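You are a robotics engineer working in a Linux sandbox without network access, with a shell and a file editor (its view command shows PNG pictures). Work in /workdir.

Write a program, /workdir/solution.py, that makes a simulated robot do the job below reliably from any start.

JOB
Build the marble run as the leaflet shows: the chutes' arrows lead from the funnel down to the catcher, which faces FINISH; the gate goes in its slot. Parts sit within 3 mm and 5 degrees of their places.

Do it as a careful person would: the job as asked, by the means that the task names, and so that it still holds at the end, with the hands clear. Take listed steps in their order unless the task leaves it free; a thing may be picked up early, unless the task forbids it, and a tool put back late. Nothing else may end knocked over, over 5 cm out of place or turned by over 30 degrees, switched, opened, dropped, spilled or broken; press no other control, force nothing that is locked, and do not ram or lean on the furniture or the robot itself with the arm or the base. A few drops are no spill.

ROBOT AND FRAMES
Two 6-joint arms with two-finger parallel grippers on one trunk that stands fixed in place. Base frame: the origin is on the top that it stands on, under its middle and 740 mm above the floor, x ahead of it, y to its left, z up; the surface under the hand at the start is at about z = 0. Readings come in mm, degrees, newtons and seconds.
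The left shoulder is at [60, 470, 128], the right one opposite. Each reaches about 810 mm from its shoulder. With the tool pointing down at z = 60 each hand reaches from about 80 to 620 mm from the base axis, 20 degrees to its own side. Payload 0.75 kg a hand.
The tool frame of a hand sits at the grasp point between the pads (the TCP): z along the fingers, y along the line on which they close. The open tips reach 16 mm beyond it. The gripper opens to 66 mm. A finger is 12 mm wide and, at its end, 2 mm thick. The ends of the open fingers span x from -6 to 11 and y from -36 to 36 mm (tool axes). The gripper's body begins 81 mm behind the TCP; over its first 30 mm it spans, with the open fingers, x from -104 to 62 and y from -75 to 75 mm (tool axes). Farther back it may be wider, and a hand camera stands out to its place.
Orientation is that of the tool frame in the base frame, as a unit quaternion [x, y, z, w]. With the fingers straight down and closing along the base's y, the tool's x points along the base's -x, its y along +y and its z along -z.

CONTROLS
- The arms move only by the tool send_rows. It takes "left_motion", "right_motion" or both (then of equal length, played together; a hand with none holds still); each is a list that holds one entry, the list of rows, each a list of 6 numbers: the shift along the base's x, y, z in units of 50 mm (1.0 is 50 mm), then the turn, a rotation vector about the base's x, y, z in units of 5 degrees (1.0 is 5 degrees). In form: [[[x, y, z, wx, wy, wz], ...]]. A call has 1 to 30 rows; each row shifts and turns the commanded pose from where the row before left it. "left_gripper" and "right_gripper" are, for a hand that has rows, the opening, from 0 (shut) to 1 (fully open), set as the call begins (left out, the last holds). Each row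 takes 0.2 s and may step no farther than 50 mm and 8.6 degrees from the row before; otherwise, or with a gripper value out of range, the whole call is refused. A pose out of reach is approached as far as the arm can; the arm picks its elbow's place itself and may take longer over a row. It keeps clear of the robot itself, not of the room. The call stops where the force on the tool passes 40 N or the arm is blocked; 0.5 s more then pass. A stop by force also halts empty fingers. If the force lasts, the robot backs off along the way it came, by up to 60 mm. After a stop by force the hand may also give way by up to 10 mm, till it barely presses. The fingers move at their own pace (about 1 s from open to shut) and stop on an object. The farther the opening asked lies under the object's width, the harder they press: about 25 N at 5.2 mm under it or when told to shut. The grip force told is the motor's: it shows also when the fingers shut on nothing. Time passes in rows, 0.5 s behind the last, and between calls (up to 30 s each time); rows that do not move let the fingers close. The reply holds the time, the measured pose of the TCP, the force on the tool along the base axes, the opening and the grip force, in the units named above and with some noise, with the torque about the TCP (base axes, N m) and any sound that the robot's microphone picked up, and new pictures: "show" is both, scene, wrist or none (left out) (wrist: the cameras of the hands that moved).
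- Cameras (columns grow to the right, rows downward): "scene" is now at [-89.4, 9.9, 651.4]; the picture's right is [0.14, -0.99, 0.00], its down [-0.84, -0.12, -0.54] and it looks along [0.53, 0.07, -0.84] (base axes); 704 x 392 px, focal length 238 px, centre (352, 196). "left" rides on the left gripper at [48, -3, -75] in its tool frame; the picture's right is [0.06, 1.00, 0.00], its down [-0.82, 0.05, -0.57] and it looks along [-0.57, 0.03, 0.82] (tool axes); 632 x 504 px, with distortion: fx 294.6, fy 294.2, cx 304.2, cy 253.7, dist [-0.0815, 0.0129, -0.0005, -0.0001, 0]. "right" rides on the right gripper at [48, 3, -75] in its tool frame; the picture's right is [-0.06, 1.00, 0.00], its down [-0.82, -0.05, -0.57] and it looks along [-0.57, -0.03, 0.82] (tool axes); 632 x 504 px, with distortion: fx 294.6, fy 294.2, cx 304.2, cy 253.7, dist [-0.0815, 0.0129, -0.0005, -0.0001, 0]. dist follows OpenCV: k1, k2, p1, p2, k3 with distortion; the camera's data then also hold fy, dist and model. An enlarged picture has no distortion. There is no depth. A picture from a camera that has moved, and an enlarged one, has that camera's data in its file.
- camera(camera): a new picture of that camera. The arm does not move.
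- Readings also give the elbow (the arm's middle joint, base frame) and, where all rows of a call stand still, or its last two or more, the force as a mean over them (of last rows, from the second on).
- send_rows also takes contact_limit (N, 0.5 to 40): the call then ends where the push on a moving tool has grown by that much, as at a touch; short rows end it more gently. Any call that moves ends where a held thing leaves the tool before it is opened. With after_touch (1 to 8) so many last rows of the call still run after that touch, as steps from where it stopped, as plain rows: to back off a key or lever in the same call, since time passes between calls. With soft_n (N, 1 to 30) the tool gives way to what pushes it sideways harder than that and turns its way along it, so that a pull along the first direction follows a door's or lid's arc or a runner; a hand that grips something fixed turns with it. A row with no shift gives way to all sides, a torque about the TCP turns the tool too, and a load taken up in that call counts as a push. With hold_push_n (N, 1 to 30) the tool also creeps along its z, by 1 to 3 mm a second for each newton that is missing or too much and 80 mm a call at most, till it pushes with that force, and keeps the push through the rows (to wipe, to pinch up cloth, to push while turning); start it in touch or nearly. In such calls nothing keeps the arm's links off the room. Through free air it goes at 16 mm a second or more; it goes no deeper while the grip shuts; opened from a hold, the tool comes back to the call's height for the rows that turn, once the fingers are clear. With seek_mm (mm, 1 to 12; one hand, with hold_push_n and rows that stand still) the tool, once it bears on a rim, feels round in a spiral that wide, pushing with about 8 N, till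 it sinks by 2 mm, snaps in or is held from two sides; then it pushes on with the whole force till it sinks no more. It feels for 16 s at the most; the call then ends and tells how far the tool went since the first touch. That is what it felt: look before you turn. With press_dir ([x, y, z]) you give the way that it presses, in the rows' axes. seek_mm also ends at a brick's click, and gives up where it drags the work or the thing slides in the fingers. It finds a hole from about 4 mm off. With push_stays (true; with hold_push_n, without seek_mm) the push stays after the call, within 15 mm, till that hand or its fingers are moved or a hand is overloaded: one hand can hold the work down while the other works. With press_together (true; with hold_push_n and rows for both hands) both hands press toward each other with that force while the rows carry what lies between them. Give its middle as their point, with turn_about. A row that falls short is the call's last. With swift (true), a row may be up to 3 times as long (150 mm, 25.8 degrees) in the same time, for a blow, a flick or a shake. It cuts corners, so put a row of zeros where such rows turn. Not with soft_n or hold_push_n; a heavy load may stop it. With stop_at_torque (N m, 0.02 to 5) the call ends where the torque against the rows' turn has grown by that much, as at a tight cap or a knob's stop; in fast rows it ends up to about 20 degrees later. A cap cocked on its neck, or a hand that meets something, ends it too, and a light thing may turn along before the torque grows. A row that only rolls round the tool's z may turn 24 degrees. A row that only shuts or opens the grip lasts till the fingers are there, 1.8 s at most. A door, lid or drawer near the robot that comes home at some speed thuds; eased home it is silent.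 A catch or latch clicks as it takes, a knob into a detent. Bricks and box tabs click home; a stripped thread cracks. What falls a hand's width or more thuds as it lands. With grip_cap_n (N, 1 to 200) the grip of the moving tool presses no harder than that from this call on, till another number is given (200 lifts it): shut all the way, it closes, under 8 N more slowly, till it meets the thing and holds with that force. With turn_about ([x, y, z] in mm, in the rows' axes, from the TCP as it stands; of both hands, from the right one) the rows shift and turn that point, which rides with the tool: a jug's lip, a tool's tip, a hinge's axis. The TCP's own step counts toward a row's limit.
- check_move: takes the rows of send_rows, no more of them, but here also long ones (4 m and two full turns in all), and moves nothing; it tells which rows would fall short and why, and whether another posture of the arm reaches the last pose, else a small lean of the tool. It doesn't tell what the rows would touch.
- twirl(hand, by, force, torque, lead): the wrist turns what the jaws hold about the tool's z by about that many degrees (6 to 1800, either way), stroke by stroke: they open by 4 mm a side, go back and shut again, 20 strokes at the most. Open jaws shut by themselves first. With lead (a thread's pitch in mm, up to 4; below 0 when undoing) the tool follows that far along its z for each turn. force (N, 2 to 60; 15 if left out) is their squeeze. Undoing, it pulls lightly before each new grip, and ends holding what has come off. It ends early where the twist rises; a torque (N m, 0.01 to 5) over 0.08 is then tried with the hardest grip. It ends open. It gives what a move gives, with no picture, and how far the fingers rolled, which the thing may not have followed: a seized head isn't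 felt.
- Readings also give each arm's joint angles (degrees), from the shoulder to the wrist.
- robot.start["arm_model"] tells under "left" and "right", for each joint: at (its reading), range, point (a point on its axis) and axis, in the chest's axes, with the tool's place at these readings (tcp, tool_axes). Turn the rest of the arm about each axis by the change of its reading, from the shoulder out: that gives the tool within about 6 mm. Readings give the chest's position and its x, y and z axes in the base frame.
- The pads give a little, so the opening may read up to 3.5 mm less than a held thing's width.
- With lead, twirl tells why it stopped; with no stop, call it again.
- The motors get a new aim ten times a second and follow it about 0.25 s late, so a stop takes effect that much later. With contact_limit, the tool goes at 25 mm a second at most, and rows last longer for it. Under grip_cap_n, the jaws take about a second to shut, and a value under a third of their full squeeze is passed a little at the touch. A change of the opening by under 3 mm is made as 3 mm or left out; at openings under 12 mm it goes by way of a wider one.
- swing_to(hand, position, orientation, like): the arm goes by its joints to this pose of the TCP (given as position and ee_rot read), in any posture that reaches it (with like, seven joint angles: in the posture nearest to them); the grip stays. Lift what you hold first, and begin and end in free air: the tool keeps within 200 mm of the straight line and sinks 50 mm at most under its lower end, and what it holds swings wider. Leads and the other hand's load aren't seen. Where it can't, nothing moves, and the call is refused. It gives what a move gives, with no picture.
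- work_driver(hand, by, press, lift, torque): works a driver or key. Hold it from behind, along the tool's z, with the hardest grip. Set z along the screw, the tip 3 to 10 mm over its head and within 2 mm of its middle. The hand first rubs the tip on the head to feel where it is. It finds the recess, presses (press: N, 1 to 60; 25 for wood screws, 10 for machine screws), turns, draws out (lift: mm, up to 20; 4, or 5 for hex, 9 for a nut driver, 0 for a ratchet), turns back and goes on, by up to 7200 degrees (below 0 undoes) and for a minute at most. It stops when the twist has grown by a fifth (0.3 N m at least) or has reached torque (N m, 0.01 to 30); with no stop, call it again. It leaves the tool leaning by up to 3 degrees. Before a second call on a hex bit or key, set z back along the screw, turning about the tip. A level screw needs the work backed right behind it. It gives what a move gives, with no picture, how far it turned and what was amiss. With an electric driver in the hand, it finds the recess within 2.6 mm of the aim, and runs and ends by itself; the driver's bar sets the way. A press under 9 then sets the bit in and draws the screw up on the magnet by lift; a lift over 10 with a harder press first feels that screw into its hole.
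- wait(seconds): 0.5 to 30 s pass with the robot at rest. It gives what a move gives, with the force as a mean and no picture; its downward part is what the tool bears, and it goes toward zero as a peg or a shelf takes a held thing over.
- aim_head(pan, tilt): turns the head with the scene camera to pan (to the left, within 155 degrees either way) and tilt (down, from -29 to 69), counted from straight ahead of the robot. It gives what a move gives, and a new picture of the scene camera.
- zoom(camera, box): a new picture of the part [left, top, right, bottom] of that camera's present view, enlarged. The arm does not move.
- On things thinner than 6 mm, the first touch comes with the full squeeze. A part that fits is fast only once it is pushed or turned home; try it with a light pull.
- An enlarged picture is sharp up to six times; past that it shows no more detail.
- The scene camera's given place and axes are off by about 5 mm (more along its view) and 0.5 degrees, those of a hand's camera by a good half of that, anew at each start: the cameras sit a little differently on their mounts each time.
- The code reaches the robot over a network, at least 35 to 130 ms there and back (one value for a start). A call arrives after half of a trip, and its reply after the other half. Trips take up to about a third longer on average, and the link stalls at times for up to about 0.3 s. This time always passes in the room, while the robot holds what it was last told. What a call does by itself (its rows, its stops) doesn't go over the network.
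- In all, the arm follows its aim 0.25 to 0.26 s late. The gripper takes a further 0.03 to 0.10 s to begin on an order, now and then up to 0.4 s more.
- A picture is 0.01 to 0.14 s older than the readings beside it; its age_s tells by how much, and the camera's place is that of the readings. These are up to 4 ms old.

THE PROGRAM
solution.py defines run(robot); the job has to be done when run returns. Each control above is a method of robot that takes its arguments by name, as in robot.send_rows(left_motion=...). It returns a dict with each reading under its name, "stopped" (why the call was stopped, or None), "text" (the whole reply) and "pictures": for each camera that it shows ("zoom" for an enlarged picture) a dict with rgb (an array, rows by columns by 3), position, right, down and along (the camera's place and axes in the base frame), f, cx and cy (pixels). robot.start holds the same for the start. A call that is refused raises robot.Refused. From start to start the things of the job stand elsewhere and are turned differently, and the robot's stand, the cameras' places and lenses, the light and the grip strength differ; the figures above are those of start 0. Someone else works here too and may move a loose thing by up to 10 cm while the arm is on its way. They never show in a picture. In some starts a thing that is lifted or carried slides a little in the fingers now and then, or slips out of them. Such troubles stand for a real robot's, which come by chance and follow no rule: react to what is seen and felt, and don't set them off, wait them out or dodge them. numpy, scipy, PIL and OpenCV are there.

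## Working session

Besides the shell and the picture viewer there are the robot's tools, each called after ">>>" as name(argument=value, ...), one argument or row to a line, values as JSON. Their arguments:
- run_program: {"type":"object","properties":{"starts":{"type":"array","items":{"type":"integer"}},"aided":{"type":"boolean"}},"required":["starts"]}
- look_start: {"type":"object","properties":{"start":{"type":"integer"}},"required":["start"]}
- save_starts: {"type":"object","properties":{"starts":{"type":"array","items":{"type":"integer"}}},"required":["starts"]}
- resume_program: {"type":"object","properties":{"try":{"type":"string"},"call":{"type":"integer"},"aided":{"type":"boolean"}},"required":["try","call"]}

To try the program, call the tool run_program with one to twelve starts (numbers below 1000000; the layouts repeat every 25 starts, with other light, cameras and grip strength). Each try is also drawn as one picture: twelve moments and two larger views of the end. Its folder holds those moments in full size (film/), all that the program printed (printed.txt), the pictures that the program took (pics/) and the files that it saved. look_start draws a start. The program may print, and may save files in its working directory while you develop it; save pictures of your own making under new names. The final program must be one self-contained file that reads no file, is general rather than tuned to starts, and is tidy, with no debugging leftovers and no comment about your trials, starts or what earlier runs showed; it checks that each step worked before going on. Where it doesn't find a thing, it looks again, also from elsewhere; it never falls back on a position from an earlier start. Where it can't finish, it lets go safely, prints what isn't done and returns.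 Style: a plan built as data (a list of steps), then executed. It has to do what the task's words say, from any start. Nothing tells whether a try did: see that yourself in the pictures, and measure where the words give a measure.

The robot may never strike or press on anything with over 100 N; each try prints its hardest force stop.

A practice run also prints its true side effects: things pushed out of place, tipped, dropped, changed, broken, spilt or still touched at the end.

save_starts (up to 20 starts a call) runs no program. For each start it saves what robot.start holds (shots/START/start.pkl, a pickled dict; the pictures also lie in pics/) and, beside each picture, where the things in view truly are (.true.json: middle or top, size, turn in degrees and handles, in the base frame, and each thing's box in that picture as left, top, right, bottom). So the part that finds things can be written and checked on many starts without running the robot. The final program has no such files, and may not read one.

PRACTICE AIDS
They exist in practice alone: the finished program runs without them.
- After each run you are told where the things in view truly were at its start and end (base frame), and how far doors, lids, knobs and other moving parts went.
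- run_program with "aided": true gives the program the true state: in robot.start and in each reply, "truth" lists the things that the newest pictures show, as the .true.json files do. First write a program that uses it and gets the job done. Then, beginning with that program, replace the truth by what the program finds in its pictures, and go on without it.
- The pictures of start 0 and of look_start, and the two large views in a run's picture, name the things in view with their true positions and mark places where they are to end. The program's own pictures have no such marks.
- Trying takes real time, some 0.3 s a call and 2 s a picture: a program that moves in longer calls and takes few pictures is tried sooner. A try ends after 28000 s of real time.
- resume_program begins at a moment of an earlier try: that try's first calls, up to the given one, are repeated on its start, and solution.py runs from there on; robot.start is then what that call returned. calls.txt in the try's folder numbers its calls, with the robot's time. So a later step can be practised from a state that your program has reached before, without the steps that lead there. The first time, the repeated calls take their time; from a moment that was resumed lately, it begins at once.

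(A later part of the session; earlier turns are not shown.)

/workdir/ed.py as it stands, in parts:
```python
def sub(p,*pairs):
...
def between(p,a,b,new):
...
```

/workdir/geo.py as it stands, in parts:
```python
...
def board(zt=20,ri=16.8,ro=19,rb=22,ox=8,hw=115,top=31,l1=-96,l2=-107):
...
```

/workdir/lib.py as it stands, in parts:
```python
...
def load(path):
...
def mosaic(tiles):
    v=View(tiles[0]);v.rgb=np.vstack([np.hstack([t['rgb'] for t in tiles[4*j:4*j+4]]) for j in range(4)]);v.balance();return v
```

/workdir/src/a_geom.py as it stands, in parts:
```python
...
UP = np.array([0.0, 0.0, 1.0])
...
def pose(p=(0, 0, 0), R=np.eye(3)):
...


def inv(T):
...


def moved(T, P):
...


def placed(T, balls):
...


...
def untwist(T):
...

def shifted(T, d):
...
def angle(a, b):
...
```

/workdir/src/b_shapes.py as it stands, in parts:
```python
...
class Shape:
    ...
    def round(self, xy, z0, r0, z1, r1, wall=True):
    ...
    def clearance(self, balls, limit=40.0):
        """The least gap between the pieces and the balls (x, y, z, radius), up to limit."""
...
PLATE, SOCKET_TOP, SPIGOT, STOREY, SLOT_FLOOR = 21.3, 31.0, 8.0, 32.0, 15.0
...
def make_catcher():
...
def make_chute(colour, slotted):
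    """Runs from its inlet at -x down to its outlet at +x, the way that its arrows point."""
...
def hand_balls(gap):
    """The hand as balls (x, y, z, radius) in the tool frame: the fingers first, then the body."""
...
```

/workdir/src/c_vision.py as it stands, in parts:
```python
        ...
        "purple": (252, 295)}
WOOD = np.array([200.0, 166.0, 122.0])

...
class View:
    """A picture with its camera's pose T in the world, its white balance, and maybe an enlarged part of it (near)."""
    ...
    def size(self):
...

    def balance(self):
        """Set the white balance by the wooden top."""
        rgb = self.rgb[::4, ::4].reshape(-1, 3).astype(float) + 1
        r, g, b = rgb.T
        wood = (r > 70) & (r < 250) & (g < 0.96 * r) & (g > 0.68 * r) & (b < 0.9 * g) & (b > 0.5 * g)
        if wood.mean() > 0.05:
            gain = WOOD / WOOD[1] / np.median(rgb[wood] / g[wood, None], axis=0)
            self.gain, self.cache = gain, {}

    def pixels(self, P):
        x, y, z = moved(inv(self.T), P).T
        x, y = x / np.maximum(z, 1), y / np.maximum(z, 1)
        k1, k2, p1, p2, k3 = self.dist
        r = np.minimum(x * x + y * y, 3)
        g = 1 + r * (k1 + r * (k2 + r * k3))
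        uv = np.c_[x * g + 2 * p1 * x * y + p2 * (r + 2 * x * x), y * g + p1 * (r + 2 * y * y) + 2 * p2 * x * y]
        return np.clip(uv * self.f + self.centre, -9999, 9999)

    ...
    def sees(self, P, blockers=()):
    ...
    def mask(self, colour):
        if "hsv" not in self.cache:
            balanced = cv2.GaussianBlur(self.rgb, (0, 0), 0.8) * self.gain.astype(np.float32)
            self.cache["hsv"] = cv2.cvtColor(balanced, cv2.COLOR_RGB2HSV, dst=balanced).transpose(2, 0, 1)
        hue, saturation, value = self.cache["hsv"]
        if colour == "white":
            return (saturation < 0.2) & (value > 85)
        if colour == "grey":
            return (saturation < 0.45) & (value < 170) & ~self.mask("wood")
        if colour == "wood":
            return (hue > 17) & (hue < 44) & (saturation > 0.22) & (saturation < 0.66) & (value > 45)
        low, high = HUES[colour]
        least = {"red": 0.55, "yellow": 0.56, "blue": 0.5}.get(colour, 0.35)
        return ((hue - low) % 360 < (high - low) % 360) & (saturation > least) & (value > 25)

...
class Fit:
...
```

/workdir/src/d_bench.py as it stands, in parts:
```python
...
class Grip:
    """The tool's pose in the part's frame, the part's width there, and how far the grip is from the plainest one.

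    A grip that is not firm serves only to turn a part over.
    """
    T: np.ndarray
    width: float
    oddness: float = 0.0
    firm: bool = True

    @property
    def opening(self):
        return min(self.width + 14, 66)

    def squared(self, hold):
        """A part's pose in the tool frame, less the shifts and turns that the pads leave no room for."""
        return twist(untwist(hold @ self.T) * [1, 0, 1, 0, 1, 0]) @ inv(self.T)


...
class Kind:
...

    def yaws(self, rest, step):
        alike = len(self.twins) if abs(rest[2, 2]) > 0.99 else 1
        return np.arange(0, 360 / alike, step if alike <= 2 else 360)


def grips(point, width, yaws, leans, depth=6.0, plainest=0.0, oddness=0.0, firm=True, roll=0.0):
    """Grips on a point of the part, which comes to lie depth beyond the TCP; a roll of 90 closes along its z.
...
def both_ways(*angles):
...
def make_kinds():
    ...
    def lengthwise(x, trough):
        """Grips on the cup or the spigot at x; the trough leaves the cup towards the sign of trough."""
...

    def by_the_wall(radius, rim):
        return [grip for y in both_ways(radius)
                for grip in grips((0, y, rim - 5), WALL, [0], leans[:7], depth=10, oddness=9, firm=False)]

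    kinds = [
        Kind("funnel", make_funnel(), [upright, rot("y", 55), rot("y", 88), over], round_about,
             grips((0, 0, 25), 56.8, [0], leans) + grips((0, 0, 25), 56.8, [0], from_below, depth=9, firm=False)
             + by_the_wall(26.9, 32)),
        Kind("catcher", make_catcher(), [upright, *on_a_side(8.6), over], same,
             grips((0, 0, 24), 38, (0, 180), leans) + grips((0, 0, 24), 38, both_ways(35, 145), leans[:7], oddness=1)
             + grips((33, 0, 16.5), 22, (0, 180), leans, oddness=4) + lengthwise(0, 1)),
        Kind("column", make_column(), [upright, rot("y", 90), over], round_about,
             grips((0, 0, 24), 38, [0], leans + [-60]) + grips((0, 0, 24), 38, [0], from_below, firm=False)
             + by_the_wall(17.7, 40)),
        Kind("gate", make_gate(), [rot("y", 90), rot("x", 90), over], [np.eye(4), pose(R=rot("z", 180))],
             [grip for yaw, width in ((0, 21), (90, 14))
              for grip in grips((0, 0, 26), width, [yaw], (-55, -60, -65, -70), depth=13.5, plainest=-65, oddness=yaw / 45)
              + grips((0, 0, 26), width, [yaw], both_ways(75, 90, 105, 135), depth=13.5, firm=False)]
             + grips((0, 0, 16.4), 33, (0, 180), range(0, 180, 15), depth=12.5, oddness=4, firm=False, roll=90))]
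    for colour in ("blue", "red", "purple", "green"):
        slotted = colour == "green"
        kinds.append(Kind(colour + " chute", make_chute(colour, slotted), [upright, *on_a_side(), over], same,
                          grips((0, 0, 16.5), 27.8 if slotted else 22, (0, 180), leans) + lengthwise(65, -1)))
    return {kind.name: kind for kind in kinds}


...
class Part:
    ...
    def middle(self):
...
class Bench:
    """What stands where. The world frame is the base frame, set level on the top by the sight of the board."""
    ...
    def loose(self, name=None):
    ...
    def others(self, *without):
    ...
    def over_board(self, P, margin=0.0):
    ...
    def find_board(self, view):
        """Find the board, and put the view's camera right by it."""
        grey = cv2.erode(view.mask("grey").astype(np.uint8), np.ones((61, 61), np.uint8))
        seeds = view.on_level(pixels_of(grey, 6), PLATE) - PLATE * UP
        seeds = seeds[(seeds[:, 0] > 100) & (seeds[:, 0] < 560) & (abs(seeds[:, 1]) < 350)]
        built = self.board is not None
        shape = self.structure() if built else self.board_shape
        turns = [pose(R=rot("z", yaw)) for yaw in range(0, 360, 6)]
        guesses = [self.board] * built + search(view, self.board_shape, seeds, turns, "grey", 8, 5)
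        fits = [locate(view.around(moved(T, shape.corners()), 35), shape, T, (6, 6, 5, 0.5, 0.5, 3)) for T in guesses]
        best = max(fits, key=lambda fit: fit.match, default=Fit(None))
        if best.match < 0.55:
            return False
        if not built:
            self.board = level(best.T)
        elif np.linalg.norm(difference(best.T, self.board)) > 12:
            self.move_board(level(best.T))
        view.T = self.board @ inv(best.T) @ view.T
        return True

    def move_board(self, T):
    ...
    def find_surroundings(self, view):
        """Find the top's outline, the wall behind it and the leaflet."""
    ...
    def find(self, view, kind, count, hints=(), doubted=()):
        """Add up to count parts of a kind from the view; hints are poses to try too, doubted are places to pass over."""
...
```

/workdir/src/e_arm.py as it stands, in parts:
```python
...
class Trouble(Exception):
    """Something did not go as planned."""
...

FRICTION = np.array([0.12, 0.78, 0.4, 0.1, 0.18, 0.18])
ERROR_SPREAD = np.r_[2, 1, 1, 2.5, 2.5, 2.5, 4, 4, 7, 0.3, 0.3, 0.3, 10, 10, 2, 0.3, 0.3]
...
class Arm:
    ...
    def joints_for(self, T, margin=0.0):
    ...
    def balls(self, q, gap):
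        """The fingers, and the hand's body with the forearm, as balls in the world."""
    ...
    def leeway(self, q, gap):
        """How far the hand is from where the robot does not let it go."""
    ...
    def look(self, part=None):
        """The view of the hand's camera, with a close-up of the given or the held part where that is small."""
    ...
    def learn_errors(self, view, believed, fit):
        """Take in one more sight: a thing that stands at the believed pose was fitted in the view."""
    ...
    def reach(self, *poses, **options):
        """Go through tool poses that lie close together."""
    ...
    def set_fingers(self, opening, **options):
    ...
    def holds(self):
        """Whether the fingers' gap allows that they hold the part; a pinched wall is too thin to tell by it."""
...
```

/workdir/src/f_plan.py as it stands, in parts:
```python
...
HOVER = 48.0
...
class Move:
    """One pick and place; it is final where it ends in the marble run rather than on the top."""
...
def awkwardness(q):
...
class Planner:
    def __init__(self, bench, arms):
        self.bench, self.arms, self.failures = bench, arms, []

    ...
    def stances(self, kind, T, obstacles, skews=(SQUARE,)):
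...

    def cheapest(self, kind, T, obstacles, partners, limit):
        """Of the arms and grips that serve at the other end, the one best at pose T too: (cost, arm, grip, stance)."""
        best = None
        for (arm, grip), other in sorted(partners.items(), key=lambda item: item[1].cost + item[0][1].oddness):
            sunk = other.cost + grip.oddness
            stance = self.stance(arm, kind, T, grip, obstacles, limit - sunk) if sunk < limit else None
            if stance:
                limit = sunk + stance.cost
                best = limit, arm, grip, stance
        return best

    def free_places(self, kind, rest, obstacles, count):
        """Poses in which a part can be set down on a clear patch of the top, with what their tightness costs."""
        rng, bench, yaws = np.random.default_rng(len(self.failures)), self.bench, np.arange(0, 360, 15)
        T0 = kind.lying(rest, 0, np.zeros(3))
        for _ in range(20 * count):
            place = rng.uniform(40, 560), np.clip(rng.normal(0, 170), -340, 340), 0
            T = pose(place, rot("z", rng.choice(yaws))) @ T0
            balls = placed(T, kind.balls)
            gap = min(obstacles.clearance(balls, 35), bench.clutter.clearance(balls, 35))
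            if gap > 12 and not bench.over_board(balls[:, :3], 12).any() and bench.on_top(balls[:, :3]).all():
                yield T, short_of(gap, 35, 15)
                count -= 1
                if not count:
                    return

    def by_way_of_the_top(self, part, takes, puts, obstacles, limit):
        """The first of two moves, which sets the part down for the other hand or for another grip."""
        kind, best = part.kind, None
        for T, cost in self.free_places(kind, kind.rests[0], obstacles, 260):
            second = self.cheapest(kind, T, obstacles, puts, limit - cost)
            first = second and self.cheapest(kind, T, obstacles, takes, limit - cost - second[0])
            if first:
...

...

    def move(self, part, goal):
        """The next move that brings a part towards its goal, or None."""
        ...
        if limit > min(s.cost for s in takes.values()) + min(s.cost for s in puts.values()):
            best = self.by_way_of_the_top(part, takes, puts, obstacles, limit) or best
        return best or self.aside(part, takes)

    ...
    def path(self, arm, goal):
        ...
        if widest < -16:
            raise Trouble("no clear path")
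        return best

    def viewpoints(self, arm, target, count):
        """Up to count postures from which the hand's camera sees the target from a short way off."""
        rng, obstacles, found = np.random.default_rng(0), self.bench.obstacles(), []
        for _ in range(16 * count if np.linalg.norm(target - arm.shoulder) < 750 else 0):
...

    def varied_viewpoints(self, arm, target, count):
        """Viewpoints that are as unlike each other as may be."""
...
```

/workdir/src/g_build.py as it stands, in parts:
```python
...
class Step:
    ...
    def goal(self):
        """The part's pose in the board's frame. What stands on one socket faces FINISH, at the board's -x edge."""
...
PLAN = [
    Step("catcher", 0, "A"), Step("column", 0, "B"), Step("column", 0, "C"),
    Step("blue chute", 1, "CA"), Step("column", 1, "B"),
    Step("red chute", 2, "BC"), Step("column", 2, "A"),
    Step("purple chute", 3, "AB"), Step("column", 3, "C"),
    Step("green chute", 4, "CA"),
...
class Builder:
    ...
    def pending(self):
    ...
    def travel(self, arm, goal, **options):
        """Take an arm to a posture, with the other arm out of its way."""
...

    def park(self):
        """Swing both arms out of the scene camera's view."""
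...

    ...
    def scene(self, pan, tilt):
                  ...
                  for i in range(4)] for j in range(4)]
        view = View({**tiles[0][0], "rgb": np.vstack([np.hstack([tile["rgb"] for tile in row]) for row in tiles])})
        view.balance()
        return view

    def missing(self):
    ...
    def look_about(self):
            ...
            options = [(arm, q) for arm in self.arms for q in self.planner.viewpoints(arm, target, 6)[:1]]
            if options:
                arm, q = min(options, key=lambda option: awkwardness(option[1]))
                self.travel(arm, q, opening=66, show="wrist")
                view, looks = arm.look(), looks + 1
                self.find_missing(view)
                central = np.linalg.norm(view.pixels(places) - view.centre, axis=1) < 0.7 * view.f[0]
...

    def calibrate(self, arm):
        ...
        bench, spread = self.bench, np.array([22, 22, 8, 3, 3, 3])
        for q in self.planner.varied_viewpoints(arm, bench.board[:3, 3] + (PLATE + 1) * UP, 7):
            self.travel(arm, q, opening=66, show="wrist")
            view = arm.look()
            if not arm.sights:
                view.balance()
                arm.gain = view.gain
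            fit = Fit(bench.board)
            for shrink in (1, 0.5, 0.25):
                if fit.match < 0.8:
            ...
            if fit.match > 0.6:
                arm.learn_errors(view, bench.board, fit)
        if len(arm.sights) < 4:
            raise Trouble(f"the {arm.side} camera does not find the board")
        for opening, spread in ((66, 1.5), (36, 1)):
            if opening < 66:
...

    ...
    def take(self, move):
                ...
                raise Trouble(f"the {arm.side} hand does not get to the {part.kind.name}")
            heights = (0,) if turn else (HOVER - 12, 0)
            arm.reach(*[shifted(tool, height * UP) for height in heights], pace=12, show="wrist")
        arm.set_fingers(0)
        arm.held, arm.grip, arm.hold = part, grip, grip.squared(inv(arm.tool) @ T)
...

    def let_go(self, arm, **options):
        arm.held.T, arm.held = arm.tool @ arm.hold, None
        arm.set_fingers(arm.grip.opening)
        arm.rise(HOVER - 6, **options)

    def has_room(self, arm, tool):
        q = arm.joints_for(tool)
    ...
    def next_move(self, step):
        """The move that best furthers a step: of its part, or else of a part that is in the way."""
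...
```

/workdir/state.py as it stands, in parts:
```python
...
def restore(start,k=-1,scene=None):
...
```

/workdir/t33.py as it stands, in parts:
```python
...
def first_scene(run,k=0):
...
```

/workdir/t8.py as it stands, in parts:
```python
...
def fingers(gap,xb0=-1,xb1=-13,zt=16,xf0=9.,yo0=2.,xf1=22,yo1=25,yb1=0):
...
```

```bash
cd /workdir && cat ed.py && python3 - <<'E'
from ed import *
sub('c',('WOOD = np.array([200.0, 166.0, 122.0])','PLATE_TINT = np.array([0.965, 1.0, 1.075])'))
between('c','    def balance(self):','    def pixels(self, P):','''    def balance(self, board, blockers):
        """Set the white balance by the grey plate of the board, which is at that pose."""
        P = moved(board, list(itertools.product(range(-90, 91, 10), range(-90, 91, 10), [PLATE])))
        u, v = np.rint(self.pixels(P[self.sees(P, blockers)])).astype(int).T
        rgb = self.rgb[v, u] + 1.0
        if len(rgb) > 20:
            self.gain, self.cache = PLATE_TINT / np.median(rgb / rgb[:, 1:2], axis=0), {}

''')
sub('c',('''            return (saturation < 0.45) & (value < 170) & ~self.mask("wood")''','''            return (saturation < np.where(abs(hue - 220) < 60, 0.45, 0.17)) & (value < 200)'''))
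sub('d',('''        """Find the board, and put the view's camera right by it."""''','''        """Find the board, and put the view's camera and colours right by it."""'''),
('''        view.T = self.board @ inv(best.T) @ view.T
''','''        view.T = self.board @ inv(best.T) @ view.T
        view.balance(self.board, self.others())
'''))
sub('g',('''        view = View({**tiles[0][0], "rgb": np.vstack([np.hstack([tile["rgb"] for tile in row]) for row in tiles])})
        view.balance()
        return view
''','''        return View({**tiles[0][0], "rgb": np.vstack([np.hstack([tile["rgb"] for tile in row]) for row in tiles])})
'''),('''            view = arm.look()
            if not arm.sights:
                view.balance()
                arm.gain = view.gain
            fit = Fit(bench.board)
''','''            view, fit = arm.look(), Fit(bench.board)
'''),('''                arm.learn_errors(view, bench.board, fit)
''','''                arm.learn_errors(view, bench.board, fit)
                view.balance(fit.T, bench.others())
                arm.gain = view.gain
'''))
sub('lib.py',(";v.balance();return v",";return v"))
E
sed -n 1,251p src/b_shapes.py | grep -n "def \|^class \|^[A-Z_, ]* = "
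```

```text
def sub(p,*pairs):
    p=p if '.' in p else __import__('glob').glob(f'/workdir/src/{p}_*.py')[0]
    s=open(p).read()
    for a,b in pairs:
        assert s.count(a)==1,(p,a,s.count(a))
        s=s.replace(a,b)
    open(p,'w').write(s)
def between(p,a,b,new):
    p=p if '.' in p else __import__('glob').glob(f'/workdir/src/{p}_*.py')[0]
    s=open(p).read();i=s.index(a);j=s.index(b,i) if b else len(s)
    open(p,'w').write(s[:i]+new+s[j:])
3:class Shape:
9:    def __init__(self, colour=None):
13:    def along(a, b, step=2.03):
18:    def line(self, *corners, step=2.03):
21:    def ring(self, centre, radius, first=0, last=360):
26:    def piece(self, corners):
27:        V = np.array(corners, float)
31:    def box(self, low, high):
34:    def rounded_box(self, low, high, radius):
43:    def round(self, xy, z0, r0, z1, r1, wall=True):
50:    def include(self, other, T):
56:    def all_edges(self, eye):
72:    def visible_edges(self, eye):
77:    def hides(self, P, eye, margin):
90:    def clearance(self, balls, limit=40.0):
99:    def corners(self):
103:SOCKETS = {"A": (-29.6, 65.0), "B": (-29.6, -65.0), "C": (83.0, 0.0)}
104:PLATE, SOCKET_TOP, SPIGOT, STOREY, SLOT_FLOOR = 21.3, 31.0, 8.0, 32.0, 15.0
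107:def make_board():
118:def add_cup(s, x, notch=None):
126:def make_column():
132:def make_catcher():
141:def make_funnel():
151:def make_chute(colour, slotted):
157:    def rim(x, y, below=0.0):
176:def make_gate():
190:def make_leaflet():
198:def make_robot():
211:def make_keep_out():
222:def make_fingers(gap):
226:        def at(x, out, z):
239:def hand_balls(gap):
```

```bash
cd /workdir && cat > t55.py <<'E'
import sys,time
from lib import *
from t33 import first_scene
K=make_kinds()
for run in sys.argv[1:]:
    t=time.time();v=first_scene(run,0);b=Bench(K);ok=b.find_board(v);b.view=v
    if not ok: print(run,'NO BOARD');continue
    b.find_surroundings(v)
    names=[s.kind for s in PLAN]
    for n in dict.fromkeys(names): b.find(v,K[n],names.count(n))
    print(run[5:],untwist(b.board)[[0,1,5]],v.gain[[0,2]],'leaflet',b.leaflet is not None and untwist(b.leaflet)[[0,1,5]],round(b.wall),'found',len(b.parts),[ (int(p.middle[0]),int(p.middle[1])) for p in b.parts if p.kind.name=='column'] if '312' in run else '',round(time.time()-t))
E
python3 t55.py runs/029_start312 runs/028_start205 runs/028_start208 runs/027_start151 runs/024_start137 runs/027_start149
cat > t56.py <<'E'
from lib import *
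ims=[]
for d in sorted(glob.glob('shots/*'),key=lambda s:int(s[6:])):
    S=pickle.load(open(d+'/start.pkl','rb'));v=View(S['pictures']['scene'])
    n=int(d[6:])%25
    th=[x for f in glob.glob(f'shots/{n}/**/*.true.json',recursive=True)+glob.glob(f'shots/{1000+n}/**/*.true.json',recursive=True) for x in json.load(open(f)) if 'run board' in x['name']] if isinstance(json.load(open(glob.glob(d+'/pics/*.true.json')[0])),list) else [x for f in glob.glob(f'shots/{n}/**/*.true.json',recursive=True)+glob.glob(f'shots/{1000+n}/**/*.true.json',recursive=True) for x in json.load(open(f))['things'] if 'run board' in x['name']]
    if not th: continue
    c=np.array(th[0]['centre'][:2]);m=v.mask('grey')
    P=np.array([(x+c[0],y+c[1],21) for x in range(-80,0,5) for y in range(-25,25,5)]);u,w=np.rint(v.pixels(P)).astype(int).T
    Q=np.array([(x,y,0) for x in range(20,120,6) for y in range(-300,300,6) if abs(y)>60],float);a,b=np.rint(v.pixels(Q)).astype(int).T;ok=(b<v.size[1])
    ims.append((int(d[6:]),m[w,u].mean(),m[b[ok],a[ok]].mean()))
R=np.array(ims);print(R[np.argsort(R[:,1])[:5]],R[np.argsort(-R[:,2])[:5]])
E
python3 t56.py
```

```text
029_start312 [340.55 -69.11  -0.37] [0.94 1.12] leaflet [533.11 -76.35  -3.82] 743 found 12 [(251, -376), (341, 169), (337, -229), (136, 327), (112, -121)] 20
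028_start205 [337.25 -68.97  -0.27] [0.98 1.09] leaflet [ 544.74 -120.03   -0.78] 744 found 12  18
028_start208 [341.05  23.06  -0.21] [1.04 0.91] leaflet [534.37   2.53   1.73] 745 found 12  21
027_start151 [ 287.77 -164.6     0.13] [0.96 1.04] leaflet [ 499.88 -176.96    0.09] 687 found 12  19
024_start137 [336.53 -66.48  -0.38] [1.02 0.99] leaflet [522.1  -73.57  -3.89] 740 found 12  23
027_start149 [328.74  36.32   0.67] [0.95 1.07] leaflet [537.02  37.05   0.77] 733 found 12  20
[[9.   0.99 0.  ]
 [0.   1.   0.03]
 [2.   1.   0.03]
 [1.   1.   0.02]
 [4.   1.   0.  ]] [[1013.      1.      0.2 ]
 [1038.      1.      0.2 ]
 [  13.      1.      0.19]
 [1019.      1.      0.04]
 [  19.      1.      0.04]]
```

```bash
cd /workdir && sed -n 103,251p src/b_shapes.py && W=220 ./L 210 | sed -n '/blue/,$p' | head -30; Z= C=3 python3 show.py 210 137 138 139
```

```text
SOCKETS = {"A": (-29.6, 65.0), "B": (-29.6, -65.0), "C": (83.0, 0.0)}
PLATE, SOCKET_TOP, SPIGOT, STOREY, SLOT_FLOOR = 21.3, 31.0, 8.0, 32.0, 15.0


def make_board():
    s, w = Shape(), 114.6
    s.box((-w, -w, 0), (w, w, PLATE))
    s.line(*[(x * w, y * w, PLATE) for x, y in ((-1, -1), (1, -1), (1, 1), (-1, 1), (-1, -1))], step=3)
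    for xy in SOCKETS.values():
        s.round(xy, PLATE, 22, SOCKET_TOP, 19, wall=False)
        for z, radius in ((PLATE, 22), (SOCKET_TOP, 19), (SOCKET_TOP, 16.3)):
            s.ring((*xy, z), radius)
    return s


def add_cup(s, x, notch=None):
    """A socket on a spigot; notch is the heading in which a trough leaves it."""
    s.round((x, 0), SPIGOT + 0.2, 19, 40, 19)
    s.round((x, 0), 0, 14.6, SPIGOT, 14.6, wall=False)
    for z, radius, gap in ((40, 19, 28), (40, 16.35, 32), (SPIGOT + 0.2, 19, 38)):
        s.ring((x, 0, z), radius, *((0, 360) if notch is None else (notch + gap, notch + 360 - gap)))


def make_column():
    s = Shape("white")
    add_cup(s, 0)
    return s


def make_catcher():
    s = Shape("teal")
    add_cup(s, 0, notch=0)
    s.box((16, -11, SPIGOT), (53.1, 11, 24.5))
    for x, y, z in ((53.1, 11, 24.5), (50.4, 8.1, 24.5), (53.1, 11, SPIGOT)):
        s.line((18, y, z), (x, y, z), (x, -y, z), (18, -y, z))
    return s


def make_funnel():
    s = Shape("yellow")
    s.round((0, 0), 19.8, 28.4, 32, 28.4)
    s.round((0, 0), SPIGOT, 19, 19.8, 28.4)
    s.round((0, 0), 0, 14.6, SPIGOT, 14.6, wall=False)
    for z, radius in ((32, 28.4), (32, 25.4), (19.8, 28.4), (SPIGOT, 19)):
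        s.ring((0, 0, z), radius)
    return s


def make_chute(colour, slotted):
    """Runs from its inlet at -x down to its outlet at +x, the way that its arrows point."""
    s = Shape(colour)
    add_cup(s, -65, notch=0)
    add_cup(s, 65, notch=180)

    def rim(x, y, below=0.0):
        return x, y, 26.75 - 0.053 * x - below

    s.piece([p for x in (-49, 49) for y in (-11, 11) for p in (rim(x, y, 12.3), (x, y, SPIGOT))])
    arrow = ((-42, 0), (-42, 1.45), (-21, 1.45), (-21, 3.15), (-11, 0))
    for side in (-1, 1):
        s.piece([p for x in (-49, 49) for y in (8, 11) for p in (rim(x, side * y), (x, side * y, SPIGOT))])
        for x0, x1 in ((-44, -9), (9, 44)) if slotted else ((-44, 44),):
            s.line(rim(x0, side * 11), rim(x1, side * 11))
            s.line(rim(x0, side * 8), rim(x1, side * 8))
            s.line((x0, side * 11, SPIGOT), (x1, side * 11, SPIGOT))
        s.line(*[rim(x, side * y, 12.2) for x, y in arrow], step=1.5)
        if slotted:
            s.piece([p for x in (-7, 7) for y in (11, 13.9) for p in (rim(x, side * y), (x, side * y, SPIGOT))])
            for x, near, far in ((6.9, 11, 13.9), (1.9, 8, 11)):
                s.line(*[rim(a, side * y) for a, y in ((-x, near), (-x, far), (x, far), (x, near))], step=1.1)
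    return s


def make_gate():
    """Stands on the tip of its blade, which lies across x."""
    s = Shape("yellow")
    s.rounded_box((-7, -10.5, 18.8), (7, 10.5, 32.8), 1.8)
    s.piece([(side * x, edge * y, z) for x, y, z in ((0.7, 9.6, 0), (1.6, 10.5, 0.9), (1.6, 10.5, 19))
             for side in (-1, 1) for edge in (-1, 1)])
    for side in (-1, 1):
        s.line((side * 0.7, -9.6, 0), (side * 0.7, 9.6, 0), step=1.6)
        s.line((side * 1.6, -10.5, 0.9), (side * 1.6, 10.5, 0.9), step=1.1)
        for edge in (-1, 1):
            s.line((side * 1.6, edge * 10.5, 0.9), (side * 1.6, edge * 10.5, 18.8), step=1.1)
    return s


def make_leaflet():
    """A card that leans back on its stand; the origin is the middle of its foot."""
    s = Shape()
    s.line(*[(x, y, z) for x, y, z in ((0, -210, 2), (0, 210, 2), (134, 210, 265), (134, -210, 265), (0, -210, 2))], step=6)
    s.piece([(x, y, z) for x, z in ((0, 0), (0, 2), (134, 265), (195, 0)) for y in (-210, 210)])
    return s


def make_robot():
    """The trunk and the arms' bases."""
    s = Shape()
    s.round((0, 0), 0, 46, 8, 46)
    s.round((0, 0), 0, 30, 150, 30)
    s.piece([(x + dx, y, z) for x, z in ((0, 110), (-150, 540)) for dx in (-22, 22) for y in (-20, 20)])
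    for y in (-470, 470):
        s.round((60, y), 0, 108, 20, 108)
        s.round((60, y), 0, 72, 150, 62)
        s.box((-150, y - 48, 0), (20, y + 48, 75))
    return s


def make_keep_out():
    """Where the robot does not let a hand go."""
    s = Shape()
    s.round((0, 0), 0, 58, 50, 58)
    for y in (-470, 470):
        s.round((60, y), -20, 116, 93, 116)
        s.box((-170, y - 65, -20), (60, y + 65, 100))
    return s


@cache
def make_fingers(gap):
    """The fingers as the hand's camera sees them, in the tool frame."""
    s = Shape()
    for side in (-1, 1):
        def at(x, out, z):
            return x, side * (gap / 2 + out), z

        s.line(at(-1.05, 0, 15.3), at(-24.2, 6.5, -48), step=1.5)
        s.line(at(0, 0, 16.3), at(8, 0, 16.3), step=0.7)
        s.line(at(9, 2.9, 15.3), at(16.5, 19.1, -22), step=1.5)
        s.piece([at(-0.7, 0, 16.3), at(8.8, 0, 16.3), at(8.8, 2.4, 16.3), at(-28, 7.8, -60), at(22, 7, -60),
                 at(23, 35, -58), at(-28, 35, -60)])
        s.piece([at(x, out, z) for x, z in ((33, -50), (30, -43), (23, -38), (0, -80), (33, -80)) for out in (6, 28)])
    return s


@cache
def hand_balls(gap):
    """The hand as balls (x, y, z, radius) in the tool frame: the fingers first, then the body."""
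    fingers = []
    for z in (16.3, 10, 3, -5, -13, -22, -34, -48, -64):
        back, front, out = (np.interp(z, (-64, -48, -22, 16.3), v)
                            for v in ((-29, -24, -15, -1), (33, 31, 17, 9), (35, 30, 19, 2.5)))
        fingers += [(x, side * (gap / 2 + y), z, 0) for x in (back, (back + front) / 2, front)
                    for y in (0, out) for side in (-1, 1)]
    body = [(x, y, -98, 20) for x in (-16, 16) for y in (-58, -29, 0, 29, 58)]
    body += [(53, 0, -83, 17), (-52, 0, -112, 24), (-82, 0, -106, 28), (0, 0, -140, 38), (0, 0, -195, 48)]
    return np.array(fingers), np.array(body, float)


[163  413s]     LOW loose blue chute [52. 57.]
[166  417s]   TROUBLE the left arm is held up
[190  469s]   STOP stopped in row 5 (left hand): the force on the tool passed its limit at 41 N (the readings are from after the stop); the commanded pose is now the measured one []
[190  469s]   TROUBLE the left arm was stopped: stopped in row 5 (left hand): the force on the tool passed its limit at 41 N (the readings are from after the stop); the commanded pose is now the measured one
[214  519s]     LOW loose blue chute [52. 56.]
[215  521s]   STOP stopped in row 4 (left hand): the force on the tool passed its limit at 44 N (the readings are from after the stop); the commanded pose is now the measured one []
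[215  521s]   TROUBLE the left arm was stopped: stopped in row 4 (left hand): the force on the tool passed its limit at 44 N (the readings are from after the stop); the commanded pose is now the measured one
[239  572s]     LOW loose blue chute [45. 55.]
[240  574s]   STOP stopped in row 5 (left hand): the force on the tool passed its limit at 40 N (the readings are from after the stop); the commanded pose is now the measured one []
[240  574s]   TROUBLE the left arm was stopped: stopped in row 5 (left hand): the force on the tool passed its limit at 40 N (the readings are from after the stop); the commanded pose is now the measured one
[260  585s]   TROUBLE there is no blue chute within reach
[277  612s]   TROUBLE there is no blue chute within reach
[294  638s]   TROUBLE there is no blue chute within reach
[311  664s]   TROUBLE there is no blue chute within reach
[311  664s] end; real 1019 cpu 292 picture calls 248 371 other calls 249Traceback (most recent call last):
  File "/workdir/show.py", line 30, in <module>
    ims=[one(int(a)) for a in sys.argv[2:]];cols=min(len(ims),int(os.environ.get('C',3)))
         ~~~^^^^^^^^
  File "/workdir/show.py", line 14, in one
    Z=int(os.environ.get('Z',0));k=int(os.environ.get('S',400))/(2*Z) if Z else 0.8
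ValueError: invalid literal for int() with base 10: ''
```

View /workdir/pics/m1.png

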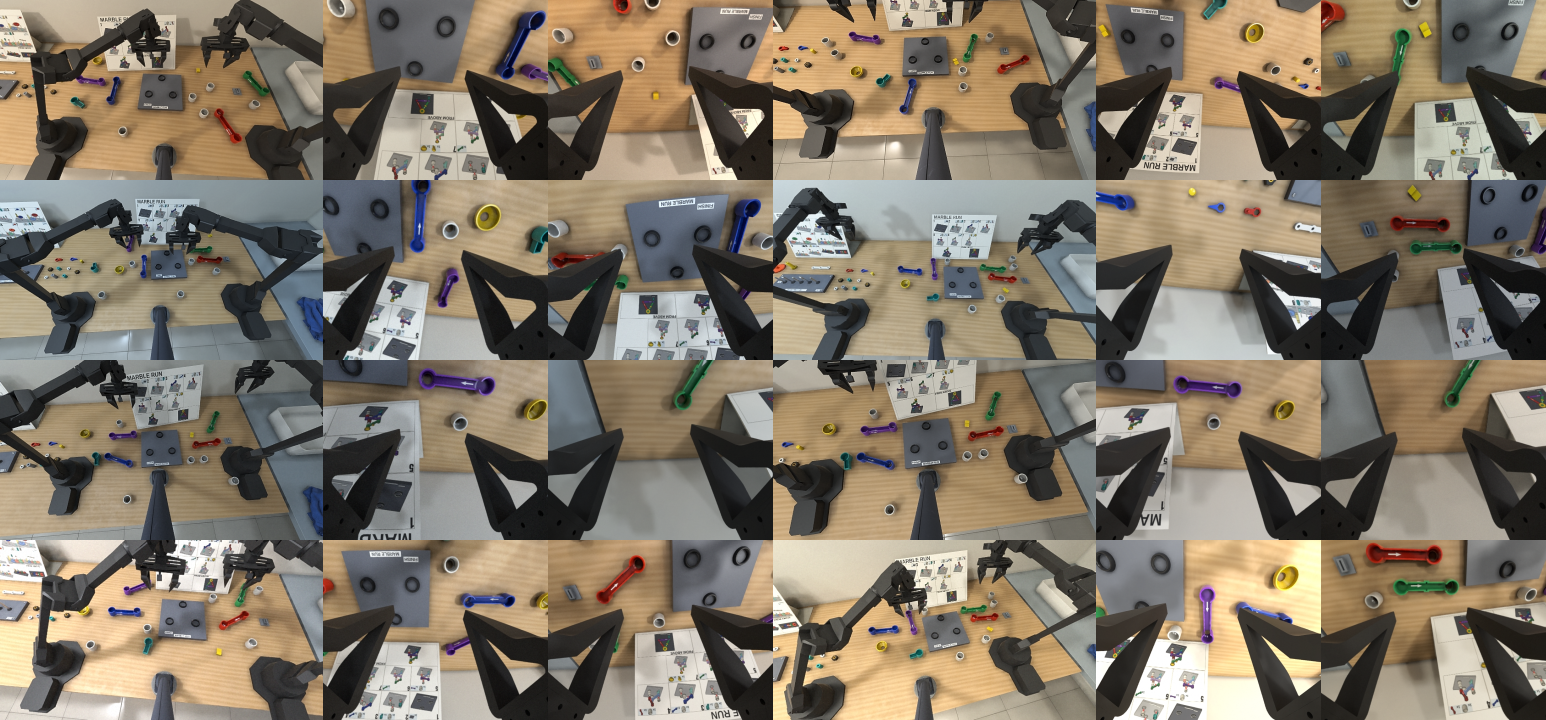

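```bash
cd /workdir && C=3 python3 show.py 210 137 138 139
```

```text
(no output)
```

View /workdir/pics/m1.png

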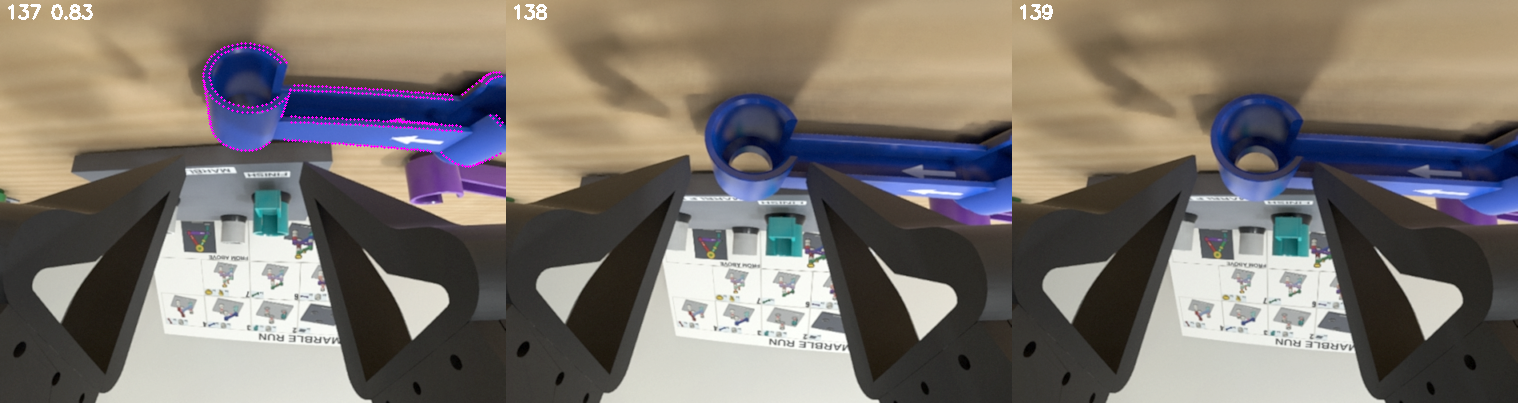

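```bash
cd /workdir && python3 - <<'E'
from ed import *
sub('d',('''    def squared(self, hold):''','''    def way_in(self, tool):
        """The poses on the way down to that of the tool: a grip that turns a part over comes in along the fingers."""
        back = tool @ pose((0, 0, -14))
        return [] if self.firm else [shifted(back, 20 * UP), back]

    def squared(self, hold):'''),
('''    A grip that is not firm serves only to turn a part over.''','''    A grip that is not firm serves only to shift a part or to turn it over.'''),
('''    def yaws(self, rest, step):''','''    def slant(self, grip, rests):
        """How far from straight down (0) towards level (1) a grip at best comes to a part that lies in those ways."""
        turns = [rest @ twin[:3, :3] @ grip.T[:3, :3] for rest in rests for twin in self.twins]
        return min((1 + R[2, 2] for R in turns if abs(R[2, 1]) < 0.3), default=1)

    def yaws(self, rest, step):'''),
('''    def by_the_wall(radius, rim):''','''    def end_to_end(x, low, high, yaws=(0, 180), sides=(0, 180)):
        """Grips from above on a part that lies on its side, on its faces at the heights low and high."""
        return grips((x, 0, (low + high) / 2), high - low, yaws, [side + lean for side in sides for lean in (0, 20, -20)],
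                     depth=8, oddness=6, firm=False, roll=90)

    def by_the_wall(radius, rim):'''),
('''oddness=4) + lengthwise(0, 1)),''','''oddness=4) + lengthwise(0, 1)
             + end_to_end(0, 0, 40) + end_to_end(36, SPIGOT, 24.5)),'''),
('''grips((0, 0, 24), 38, [0], from_below, firm=False)
             + by_the_wall(17.7, 40)),''','''grips((0, 0, 24), 38, [0], from_below + both_ways(90), firm=False)
             + by_the_wall(17.7, 40) + end_to_end(0, 0, 40, sides=[0])),'''),
('''(0, 180), leans) + lengthwise(65, -1)))''','''(0, 180), leans) + lengthwise(65, -1)
                          + end_to_end(0, SPIGOT, 26.75)))'''))

sub('f',('''self.bench, self.arms, self.failures = bench, arms, []''','''self.bench, self.arms, self.failures, self.rng = bench, arms, [], np.random.default_rng(0)'''),
('''        rng, bench, yaws = np.random.default_rng(len(self.failures)), self.bench, np.arange(0, 360, 15)''','''        rng, bench, yaws = self.rng, self.bench, np.arange(0, 360, 15)'''),
('''rng, obstacles, found = np.random.default_rng(0), self.bench.obstacles(), []''','''rng, obstacles, found = self.rng, self.bench.obstacles(), []'''),
('''raise Trouble("no clear path")''','''raise NoPath(f"the {arm.side} arm has no clear path")'''))
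between('f','    def cheapest(','    def free_places(','''    def cheapest(self, kind, T, obstacles, costs, limit):
        """Of the arms and grips that cost so much at a move's other end, the best one: (cost, arm, grip, stance at T)."""
        best = None
        for (arm, grip), cost in sorted(costs.items(), key=lambda item: item[1] + item[0][1].oddness):
            sunk = cost + grip.oddness
            stance = self.stance(arm, kind, T, grip, obstacles, limit - sunk) if sunk < limit else None
            if stance:
                limit = sunk + stance.cost
                best = limit, arm, grip, stance
        return best

''')
between('f','    def by_way_of_the_top(','    def move(self','''    def by_way_of_the_top(self, part, rest, takes, onward, obstacles, limit, tries):
        """The first of two moves, which sets the part down for one of the arms and grips whose costs onward holds."""
        kind, best = part.kind, None
        costs, onward = ({key: cost for key, cost in costs.items() if kind.slant(key[1], [rest]) < 0.7}
                         for costs in ({key: stance.cost for key, stance in takes.items()}, onward))
        for T, cost in self.free_places(kind, rest, obstacles, tries * bool(costs and onward)):
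            second = self.cheapest(kind, T, obstacles, onward, limit - cost)
            first = second and self.cheapest(kind, T, obstacles, costs, limit - cost - second[0])
            if first:
                limit, (_, arm, grip, stance) = cost + first[0] + second[0], first
                best = Move(part, arm, grip, takes[arm, grip], stance, False, limit + 7)
        return best

    def aside(self, part, takes=None):
        """A move that leaves a part nearer to its usual way up, or else where it can be turned that way."""
        kind, obstacles = part.kind, self.bench.obstacles(without=part)
        takes = takes or self.takes(part, obstacles)
        for rank, rest in enumerate(kind.rests):
            slants = {grip: kind.slant(grip, kind.rests[:rank or 1]) for grip in kind.grips}
            onward = {(arm, grip): 20 + 8 * slant for arm in self.arms for grip, slant in slants.items() if slant < 0.55}
            move = self.by_way_of_the_top(part, rest, takes, onward, obstacles, np.inf, 100)
            if move:
                return move
        return None

''')
sub('f',('''            best = self.by_way_of_the_top(part, takes, puts, obstacles, limit) or best''','''            onward = {key: stance.cost for key, stance in puts.items()}
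            best = self.by_way_of_the_top(part, part.kind.rests[0], takes, onward, obstacles, limit, 260) or best'''))
sub('e',('''FRICTION =''','''class NoPath(Trouble):
    """Something stands in the way of every path that was tried."""


FRICTION ='''))
sub('g',('''    def park(self):''','''    def view_from(self, arm, q):
        """What the hand's camera sees from a posture, or None where no clear path leads there."""
        with suppress(NoPath):
            self.travel(arm, q, opening=66, show="wrist")
            return arm.look()

    def park(self):'''),
('''            if options:
                arm, q = min(options, key=lambda option: awkwardness(option[1]))
                self.travel(arm, q, opening=66, show="wrist")
                view, looks = arm.look(), looks + 1
''','''            view = options and self.view_from(*min(options, key=lambda option: awkwardness(option[1])))
            if view:
                looks += 1
'''),
('''        for q in self.planner.varied_viewpoints(arm, bench.board[:3, 3] + (PLATE + 1) * UP, 7):
            self.travel(arm, q, opening=66, show="wrist")
            view, fit = arm.look(), Fit(bench.board)
''','''        postures = self.planner.varied_viewpoints(arm, bench.board[:3, 3] + (PLATE + 1) * UP, 7)
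        for view in filter(None, (self.view_from(arm, q) for q in postures)):
            fit = Fit(bench.board)
'''),
('''            heights = (0,) if turn else (HOVER - 12, 0)
            arm.reach(*[shifted(tool, height * UP) for height in heights], pace=12, show="wrist")
''','''            way = [] if turn else [shifted(tool, (HOVER - 12) * UP), *grip.way_in(tool)]
            arm.reach(*way, tool, pace=12, show="wrist")
'''),
('''        arm.set_fingers(arm.grip.opening)
''','''        arm.set_fingers(arm.grip.opening)
        for T in arm.grip.way_in(arm.tool)[-1:]:
            arm.reach(T, pace=12)
'''))
E
cat > t57.py <<'E'
import sys,time
from state import *
def tell(m): 
    lean=lambda st: angle(-(st.T @ m.grip.T)[:3, 2], UP)
    return f"{m.arm.side} w{m.grip.width:.0f} firm {m.grip.firm} cost {m.cost:.1f} lean {lean(m.take):.0f},{lean(m.put):.0f} -> {'FINAL' if m.final else np.round(moved(m.put.T,m.part.kind.middle))} t{angle(m.put.T[:3,2],UP):.0f}"
for start in sys.argv[1:]:
    B=restore(start,scene=-1);print(start,[(k,len(v.grips)) for k,v in B.bench.kinds.items()][:5])
    step=B.pending()[0]
    for i in range(6):
        t=time.time()
        try: m=B.next_move(step)
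        except Trouble as e: print('  ',e);break
        print('  ',step,np.round(m.part.middle),f't{angle(m.part.T[:3,2],UP):.0f}',tell(m),f'{time.time()-t:.0f}s')
        if m.final: break
        m.part.T=m.put.T
E
python3 t57.py 219 210 202
```

```text
219 [('funnel', 31), ('catcher', 85), ('column', 40), ('gate', 48), ('blue chute', 30)]
   there is no catcher within reach
210 [('funnel', 31), ('catcher', 85), ('column', 40), ('gate', 48), ('blue chute', 30)]
   there is no blue chute within reach
202 [('funnel', 31), ('catcher', 85), ('column', 40), ('gate', 48), ('blue chute', 30)]
   column on A, storey 2 [ 387. -179.   20.] t180 right w38 firm False cost 32.4 lean 50,40 -> [  51. -149.   19.] t90 8s
   column on A, storey 2 [  51. -149.   19.] t90 right w38 firm True cost 4.7 lean 50,40 -> FINAL t0 6s
```

```bash
cd /workdir && cat > t58.py <<'E'
import sys,time,collections
from state import *
for start in sys.argv[1:]:
    B=restore(start,scene=-1);b=B.bench;step=B.pending()[0];print(start,step,untwist(b.board),[(p.kind.name,np.round(p.middle)) for p in b.parts if p.seated])
    for part in b.loose(step.kind):
        print(np.round(part.middle),np.round(part.T[:3,:3],2).tolist());ob=b.obstacles(without=part);kind=part.kind
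        for arm in B.arms:
            for grip in kind.grips:
                tool=part.T@grip.T
                if not(tool[2,2]<-.3 and abs(tool[2,1])<.3): continue
                q=arm.joints_for(tool,3)
                if q is None: continue
                fingers,body=arm.balls(q,grip.opening);floor=np.where(b.over_board(fingers[:,:3]),PLATE,0);near=fingers[fingers[:,2]-floor>8]
                print('  ',arm.side,f'w{grip.width:.0f} down {tool[2,2]:.2f} floor {(fingers[:,2]-floor).min():.1f} tips {ob.clearance(near,12):.1f} {ob.clearance(fingers,12):.1f} bulk {ob.clearance(body,25):.1f} low {(body[:,2]-body[:,3]).min():.0f} lee {arm.leeway(q,grip.opening):.0f}')
E
python3 t58.py 219 210 | cut -c1-220 | head -60
```

```text
219 catcher on A, storey 0 [342.24  28.68   0.     0.     0.    -0.16] []
[286. 120.  38.] [[0.04, -0.01, -1.0], [-0.99, -0.15, -0.04], [-0.15, 0.99, -0.01]]
   left w40 down -0.99 floor 9.7 tips 9.7 9.7 bulk 25.0 low 106 lee 40
   left w40 down -0.88 floor 8.8 tips 8.8 8.8 bulk 25.0 low 80 lee 40
   left w40 down -0.98 floor 9.7 tips 9.7 9.7 bulk 25.0 low 107 lee 40
   left w40 down -0.99 floor 9.9 tips 9.9 9.9 bulk 25.0 low 113 lee 40
   left w40 down -0.98 floor 9.5 tips 9.5 9.5 bulk 25.0 low 103 lee 40
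   left w40 down -0.88 floor 9.3 tips 9.3 9.3 bulk 25.0 low 72 lee 40
   left w16 down -0.99 floor 4.6 tips 1.4 -4.7 bulk 25.0 low 101 lee 40
   left w16 down -0.88 floor 3.7 tips -0.8 -4.2 bulk 25.0 low 75 lee 40
   left w16 down -0.99 floor 4.8 tips 1.4 -4.5 bulk 25.0 low 107 lee 40
   left w16 down -0.98 floor 4.4 tips 1.0 -4.8 bulk 25.0 low 97 lee 40
   left w16 down -0.88 floor 4.2 tips -0.7 -4.6 bulk 25.0 low 67 lee 40
   right w40 down -0.88 floor 8.8 tips 8.8 8.8 bulk 25.0 low 80 lee 40
   right w40 down -0.88 floor 9.3 tips 9.3 9.3 bulk 25.0 low 72 lee 40
   right w16 down -0.99 floor 4.6 tips 1.4 -4.7 bulk 25.0 low 101 lee 40
   right w16 down -0.88 floor 3.7 tips -0.8 -4.2 bulk 25.0 low 75 lee 40
   right w16 down -0.99 floor 4.8 tips 1.4 -4.5 bulk 25.0 low 107 lee 40
   right w16 down -0.88 floor 4.2 tips -0.7 -4.6 bulk 25.0 low 67 lee 40
210 blue chute on C to A, storey 1 [337.14  27.59   0.     0.     0.     0.13] [('catcher', array([290.,  92.,  43.])), ('column', array([308., -37.,  43.])), ('column', array([420.,  28.,  43.]))]
[200.  97.  19.] [[-0.21, -0.01, -0.98], [-0.98, 0.0, 0.21], [0.0, 1.0, -0.01]]
   left w36 down -0.76 floor 7.4 tips 12.0 12.0 bulk -0.6 low 37 lee 20
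   left w19 down -1.00 floor -10.4 tips 1.0 -3.2 bulk 25.0 low 93 lee 40
   left w19 down -0.94 floor -8.4 tips 0.4 -1.8 bulk 25.0 low 71 lee 40
   left w19 down -0.94 floor -6.3 tips 0.6 -2.9 bulk 25.0 low 69 lee 40
   left w19 down -1.00 floor -10.4 tips 0.8 -3.2 bulk 25.0 low 93 lee 40
   left w19 down -0.94 floor -6.3 tips 0.4 -2.9 bulk 25.0 low 71 lee 40
   left w19 down -0.94 floor -8.1 tips 0.2 -1.8 bulk 25.0 low 69 lee 40
   right w36 down -0.76 floor 7.4 tips 12.0 12.0 bulk -0.6 low 37 lee 21
   right w19 down -1.00 floor -10.4 tips 1.0 -3.2 bulk 25.0 low 93 lee 40
   right w19 down -0.94 floor -8.4 tips 0.4 -1.8 bulk 25.0 low 71 lee 40
```

```bash
cd /workdir && cat > t59.py <<'E'
import sys,time,collections
from state import *
B=restore(219,scene=-1);b=B.bench;P=B.planner;step=B.pending()[0];part=b.loose(step.kind)[0];kind=part.kind
ob=b.obstacles(without=part);takes=P.takes(part,ob);print(len(takes),len(P.stances(kind,b.board@step.goal(),ob)))
for rank,rest in enumerate(kind.rests):
    sl={g:kind.slant(g,kind.rests[:rank or 1]) for g in kind.grips}
    print(rank,[(g.width,round(s,2),round(kind.slant(g,[rest]),2)) for g,s in sl.items() if s<.55 and kind.slant(g,[rest])<.7][:8],[round(kind.slant(k[1],[rest]),2) for k in takes])
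print([(g.width,np.round(g.T[:3,2],2).tolist()) for g in kind.grips if not g.firm and g.width in (36.2,29.2)])
E
python3 t59.py
```

```text
12 78
0 [(38, np.float64(0.0), np.float64(0.0)), (38, np.float64(0.02), np.float64(0.02)), (38, np.float64(0.02), np.float64(0.02)), (38, np.float64(0.06), np.float64(0.06)), (38, np.float64(0.06), np.float64(0.06)), (38, np.float64(0.13), np.float64(0.13)), (38, np.float64(0.13), np.float64(0.13)), (38, np.float64(0.23), np.float64(0.23))] [1, 1, 1, 1, 1, 1, 1, 1, 1, 1, 1, 1]
1 [] [np.float64(0.01), np.float64(0.12), np.float64(0.02), np.float64(0.01), np.float64(0.02), np.float64(0.12), np.float64(0.01), np.float64(0.01), np.float64(0.02), np.float64(0.12), np.float64(0.12), np.float64(0.01)]
2 [] [np.float64(1.99), np.float64(1.98), np.float64(1.88), np.float64(1.99), np.float64(1.88), np.float64(1.98), np.float64(1.99), np.float64(1.99), np.float64(1.88), np.float64(1.98), np.float64(1.98), np.float64(1.99)]
3 [] [1, 1, 1, 1, 1, 1, 1, 1, 1, 1, 1, 1]
[]
```

```bash
cd /workdir && cat > t60.py <<'E'
from lib import *
for name,shape,x,tr in (('catcher',make_catcher(),0,1),('chute',make_chute('blue',False),65,-1)):
    for pt,w,leans,depth in (((x-.9*tr,0,33),36.2,(40,45,50,-45),6),((x-.9*tr,0,37),36.2,(40,45,50,-45),6),((x-.9*tr,0,38),36.2,(40,45,50,-45),5.5),((x,0,2),29.2,(130,135,140,-135),13),((x,0,0),29.2,(130,135,140,-135),11),((x,0,-1),29.2,(130,135,140,-135),10)):
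        print(name,pt,depth,[round(shape.clearance(placed(g.T,np.vstack(hand_balls(g.opening)))),1) for g in grips(pt,w,[90],leans,depth=depth)])
E
python3 t60.py | sed 's/np.float64//g'; sed -n 88,100p src/b_shapes.py
```

```text
catcher (-0.9, 0, 33) 6 [(-2.9), (-2.7), (-2.3), (-2.0)]
catcher (-0.9, 0, 37) 6 [(1.1), (1.3), (1.7), (2.0)]
catcher (-0.9, 0, 38) 5.5 [(1.7), (2.0), (2.3), (2.7)]
catcher (0, 0, 2) 13 [(0.4), (0.5), (0.6), (-0.2)]
catcher (0, 0, 0) 11 [(1.1), (1.1), (1.0), (0.4)]
catcher (0, 0, -1) 10 [(1.5), (1.4), (1.3), (0.7)]
chute (65.9, 0, 33) 6 [(1.8), (1.1), (1.3), (1.3)]
chute (65.9, 0, 37) 6 [(4.1), (4.6), (3.6), (3.9)]
chute (65.9, 0, 38) 5.5 [(4.7), (4.3), (3.3), (3.5)]
chute (65, 0, 2) 13 [(0.4), (0.5), (0.6), (-0.2)]
chute (65, 0, 0) 11 [(1.1), (1.1), (1.0), (0.4)]
chute (65, 0, -1) 10 [(1.5), (1.4), (1.3), (0.7)]
        return hidden

    def clearance(self, balls, limit=40.0):
        """The least gap between the pieces and the balls (x, y, z, radius), up to limit."""
        least = limit
        for planes, _, centre, radius in self.pieces:
            near = balls[np.linalg.norm(balls[:, :3] - centre, axis=1) - balls[:, 3] < radius + limit]
            if len(near):
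                least = min(least, ((near[:, :3] @ planes[:, :3].T + planes[:, 3]).max(1) - near[:, 3]).min())
        return least

    def corners(self):
        return np.vstack([V for _, V, _, _ in self.pieces])
```

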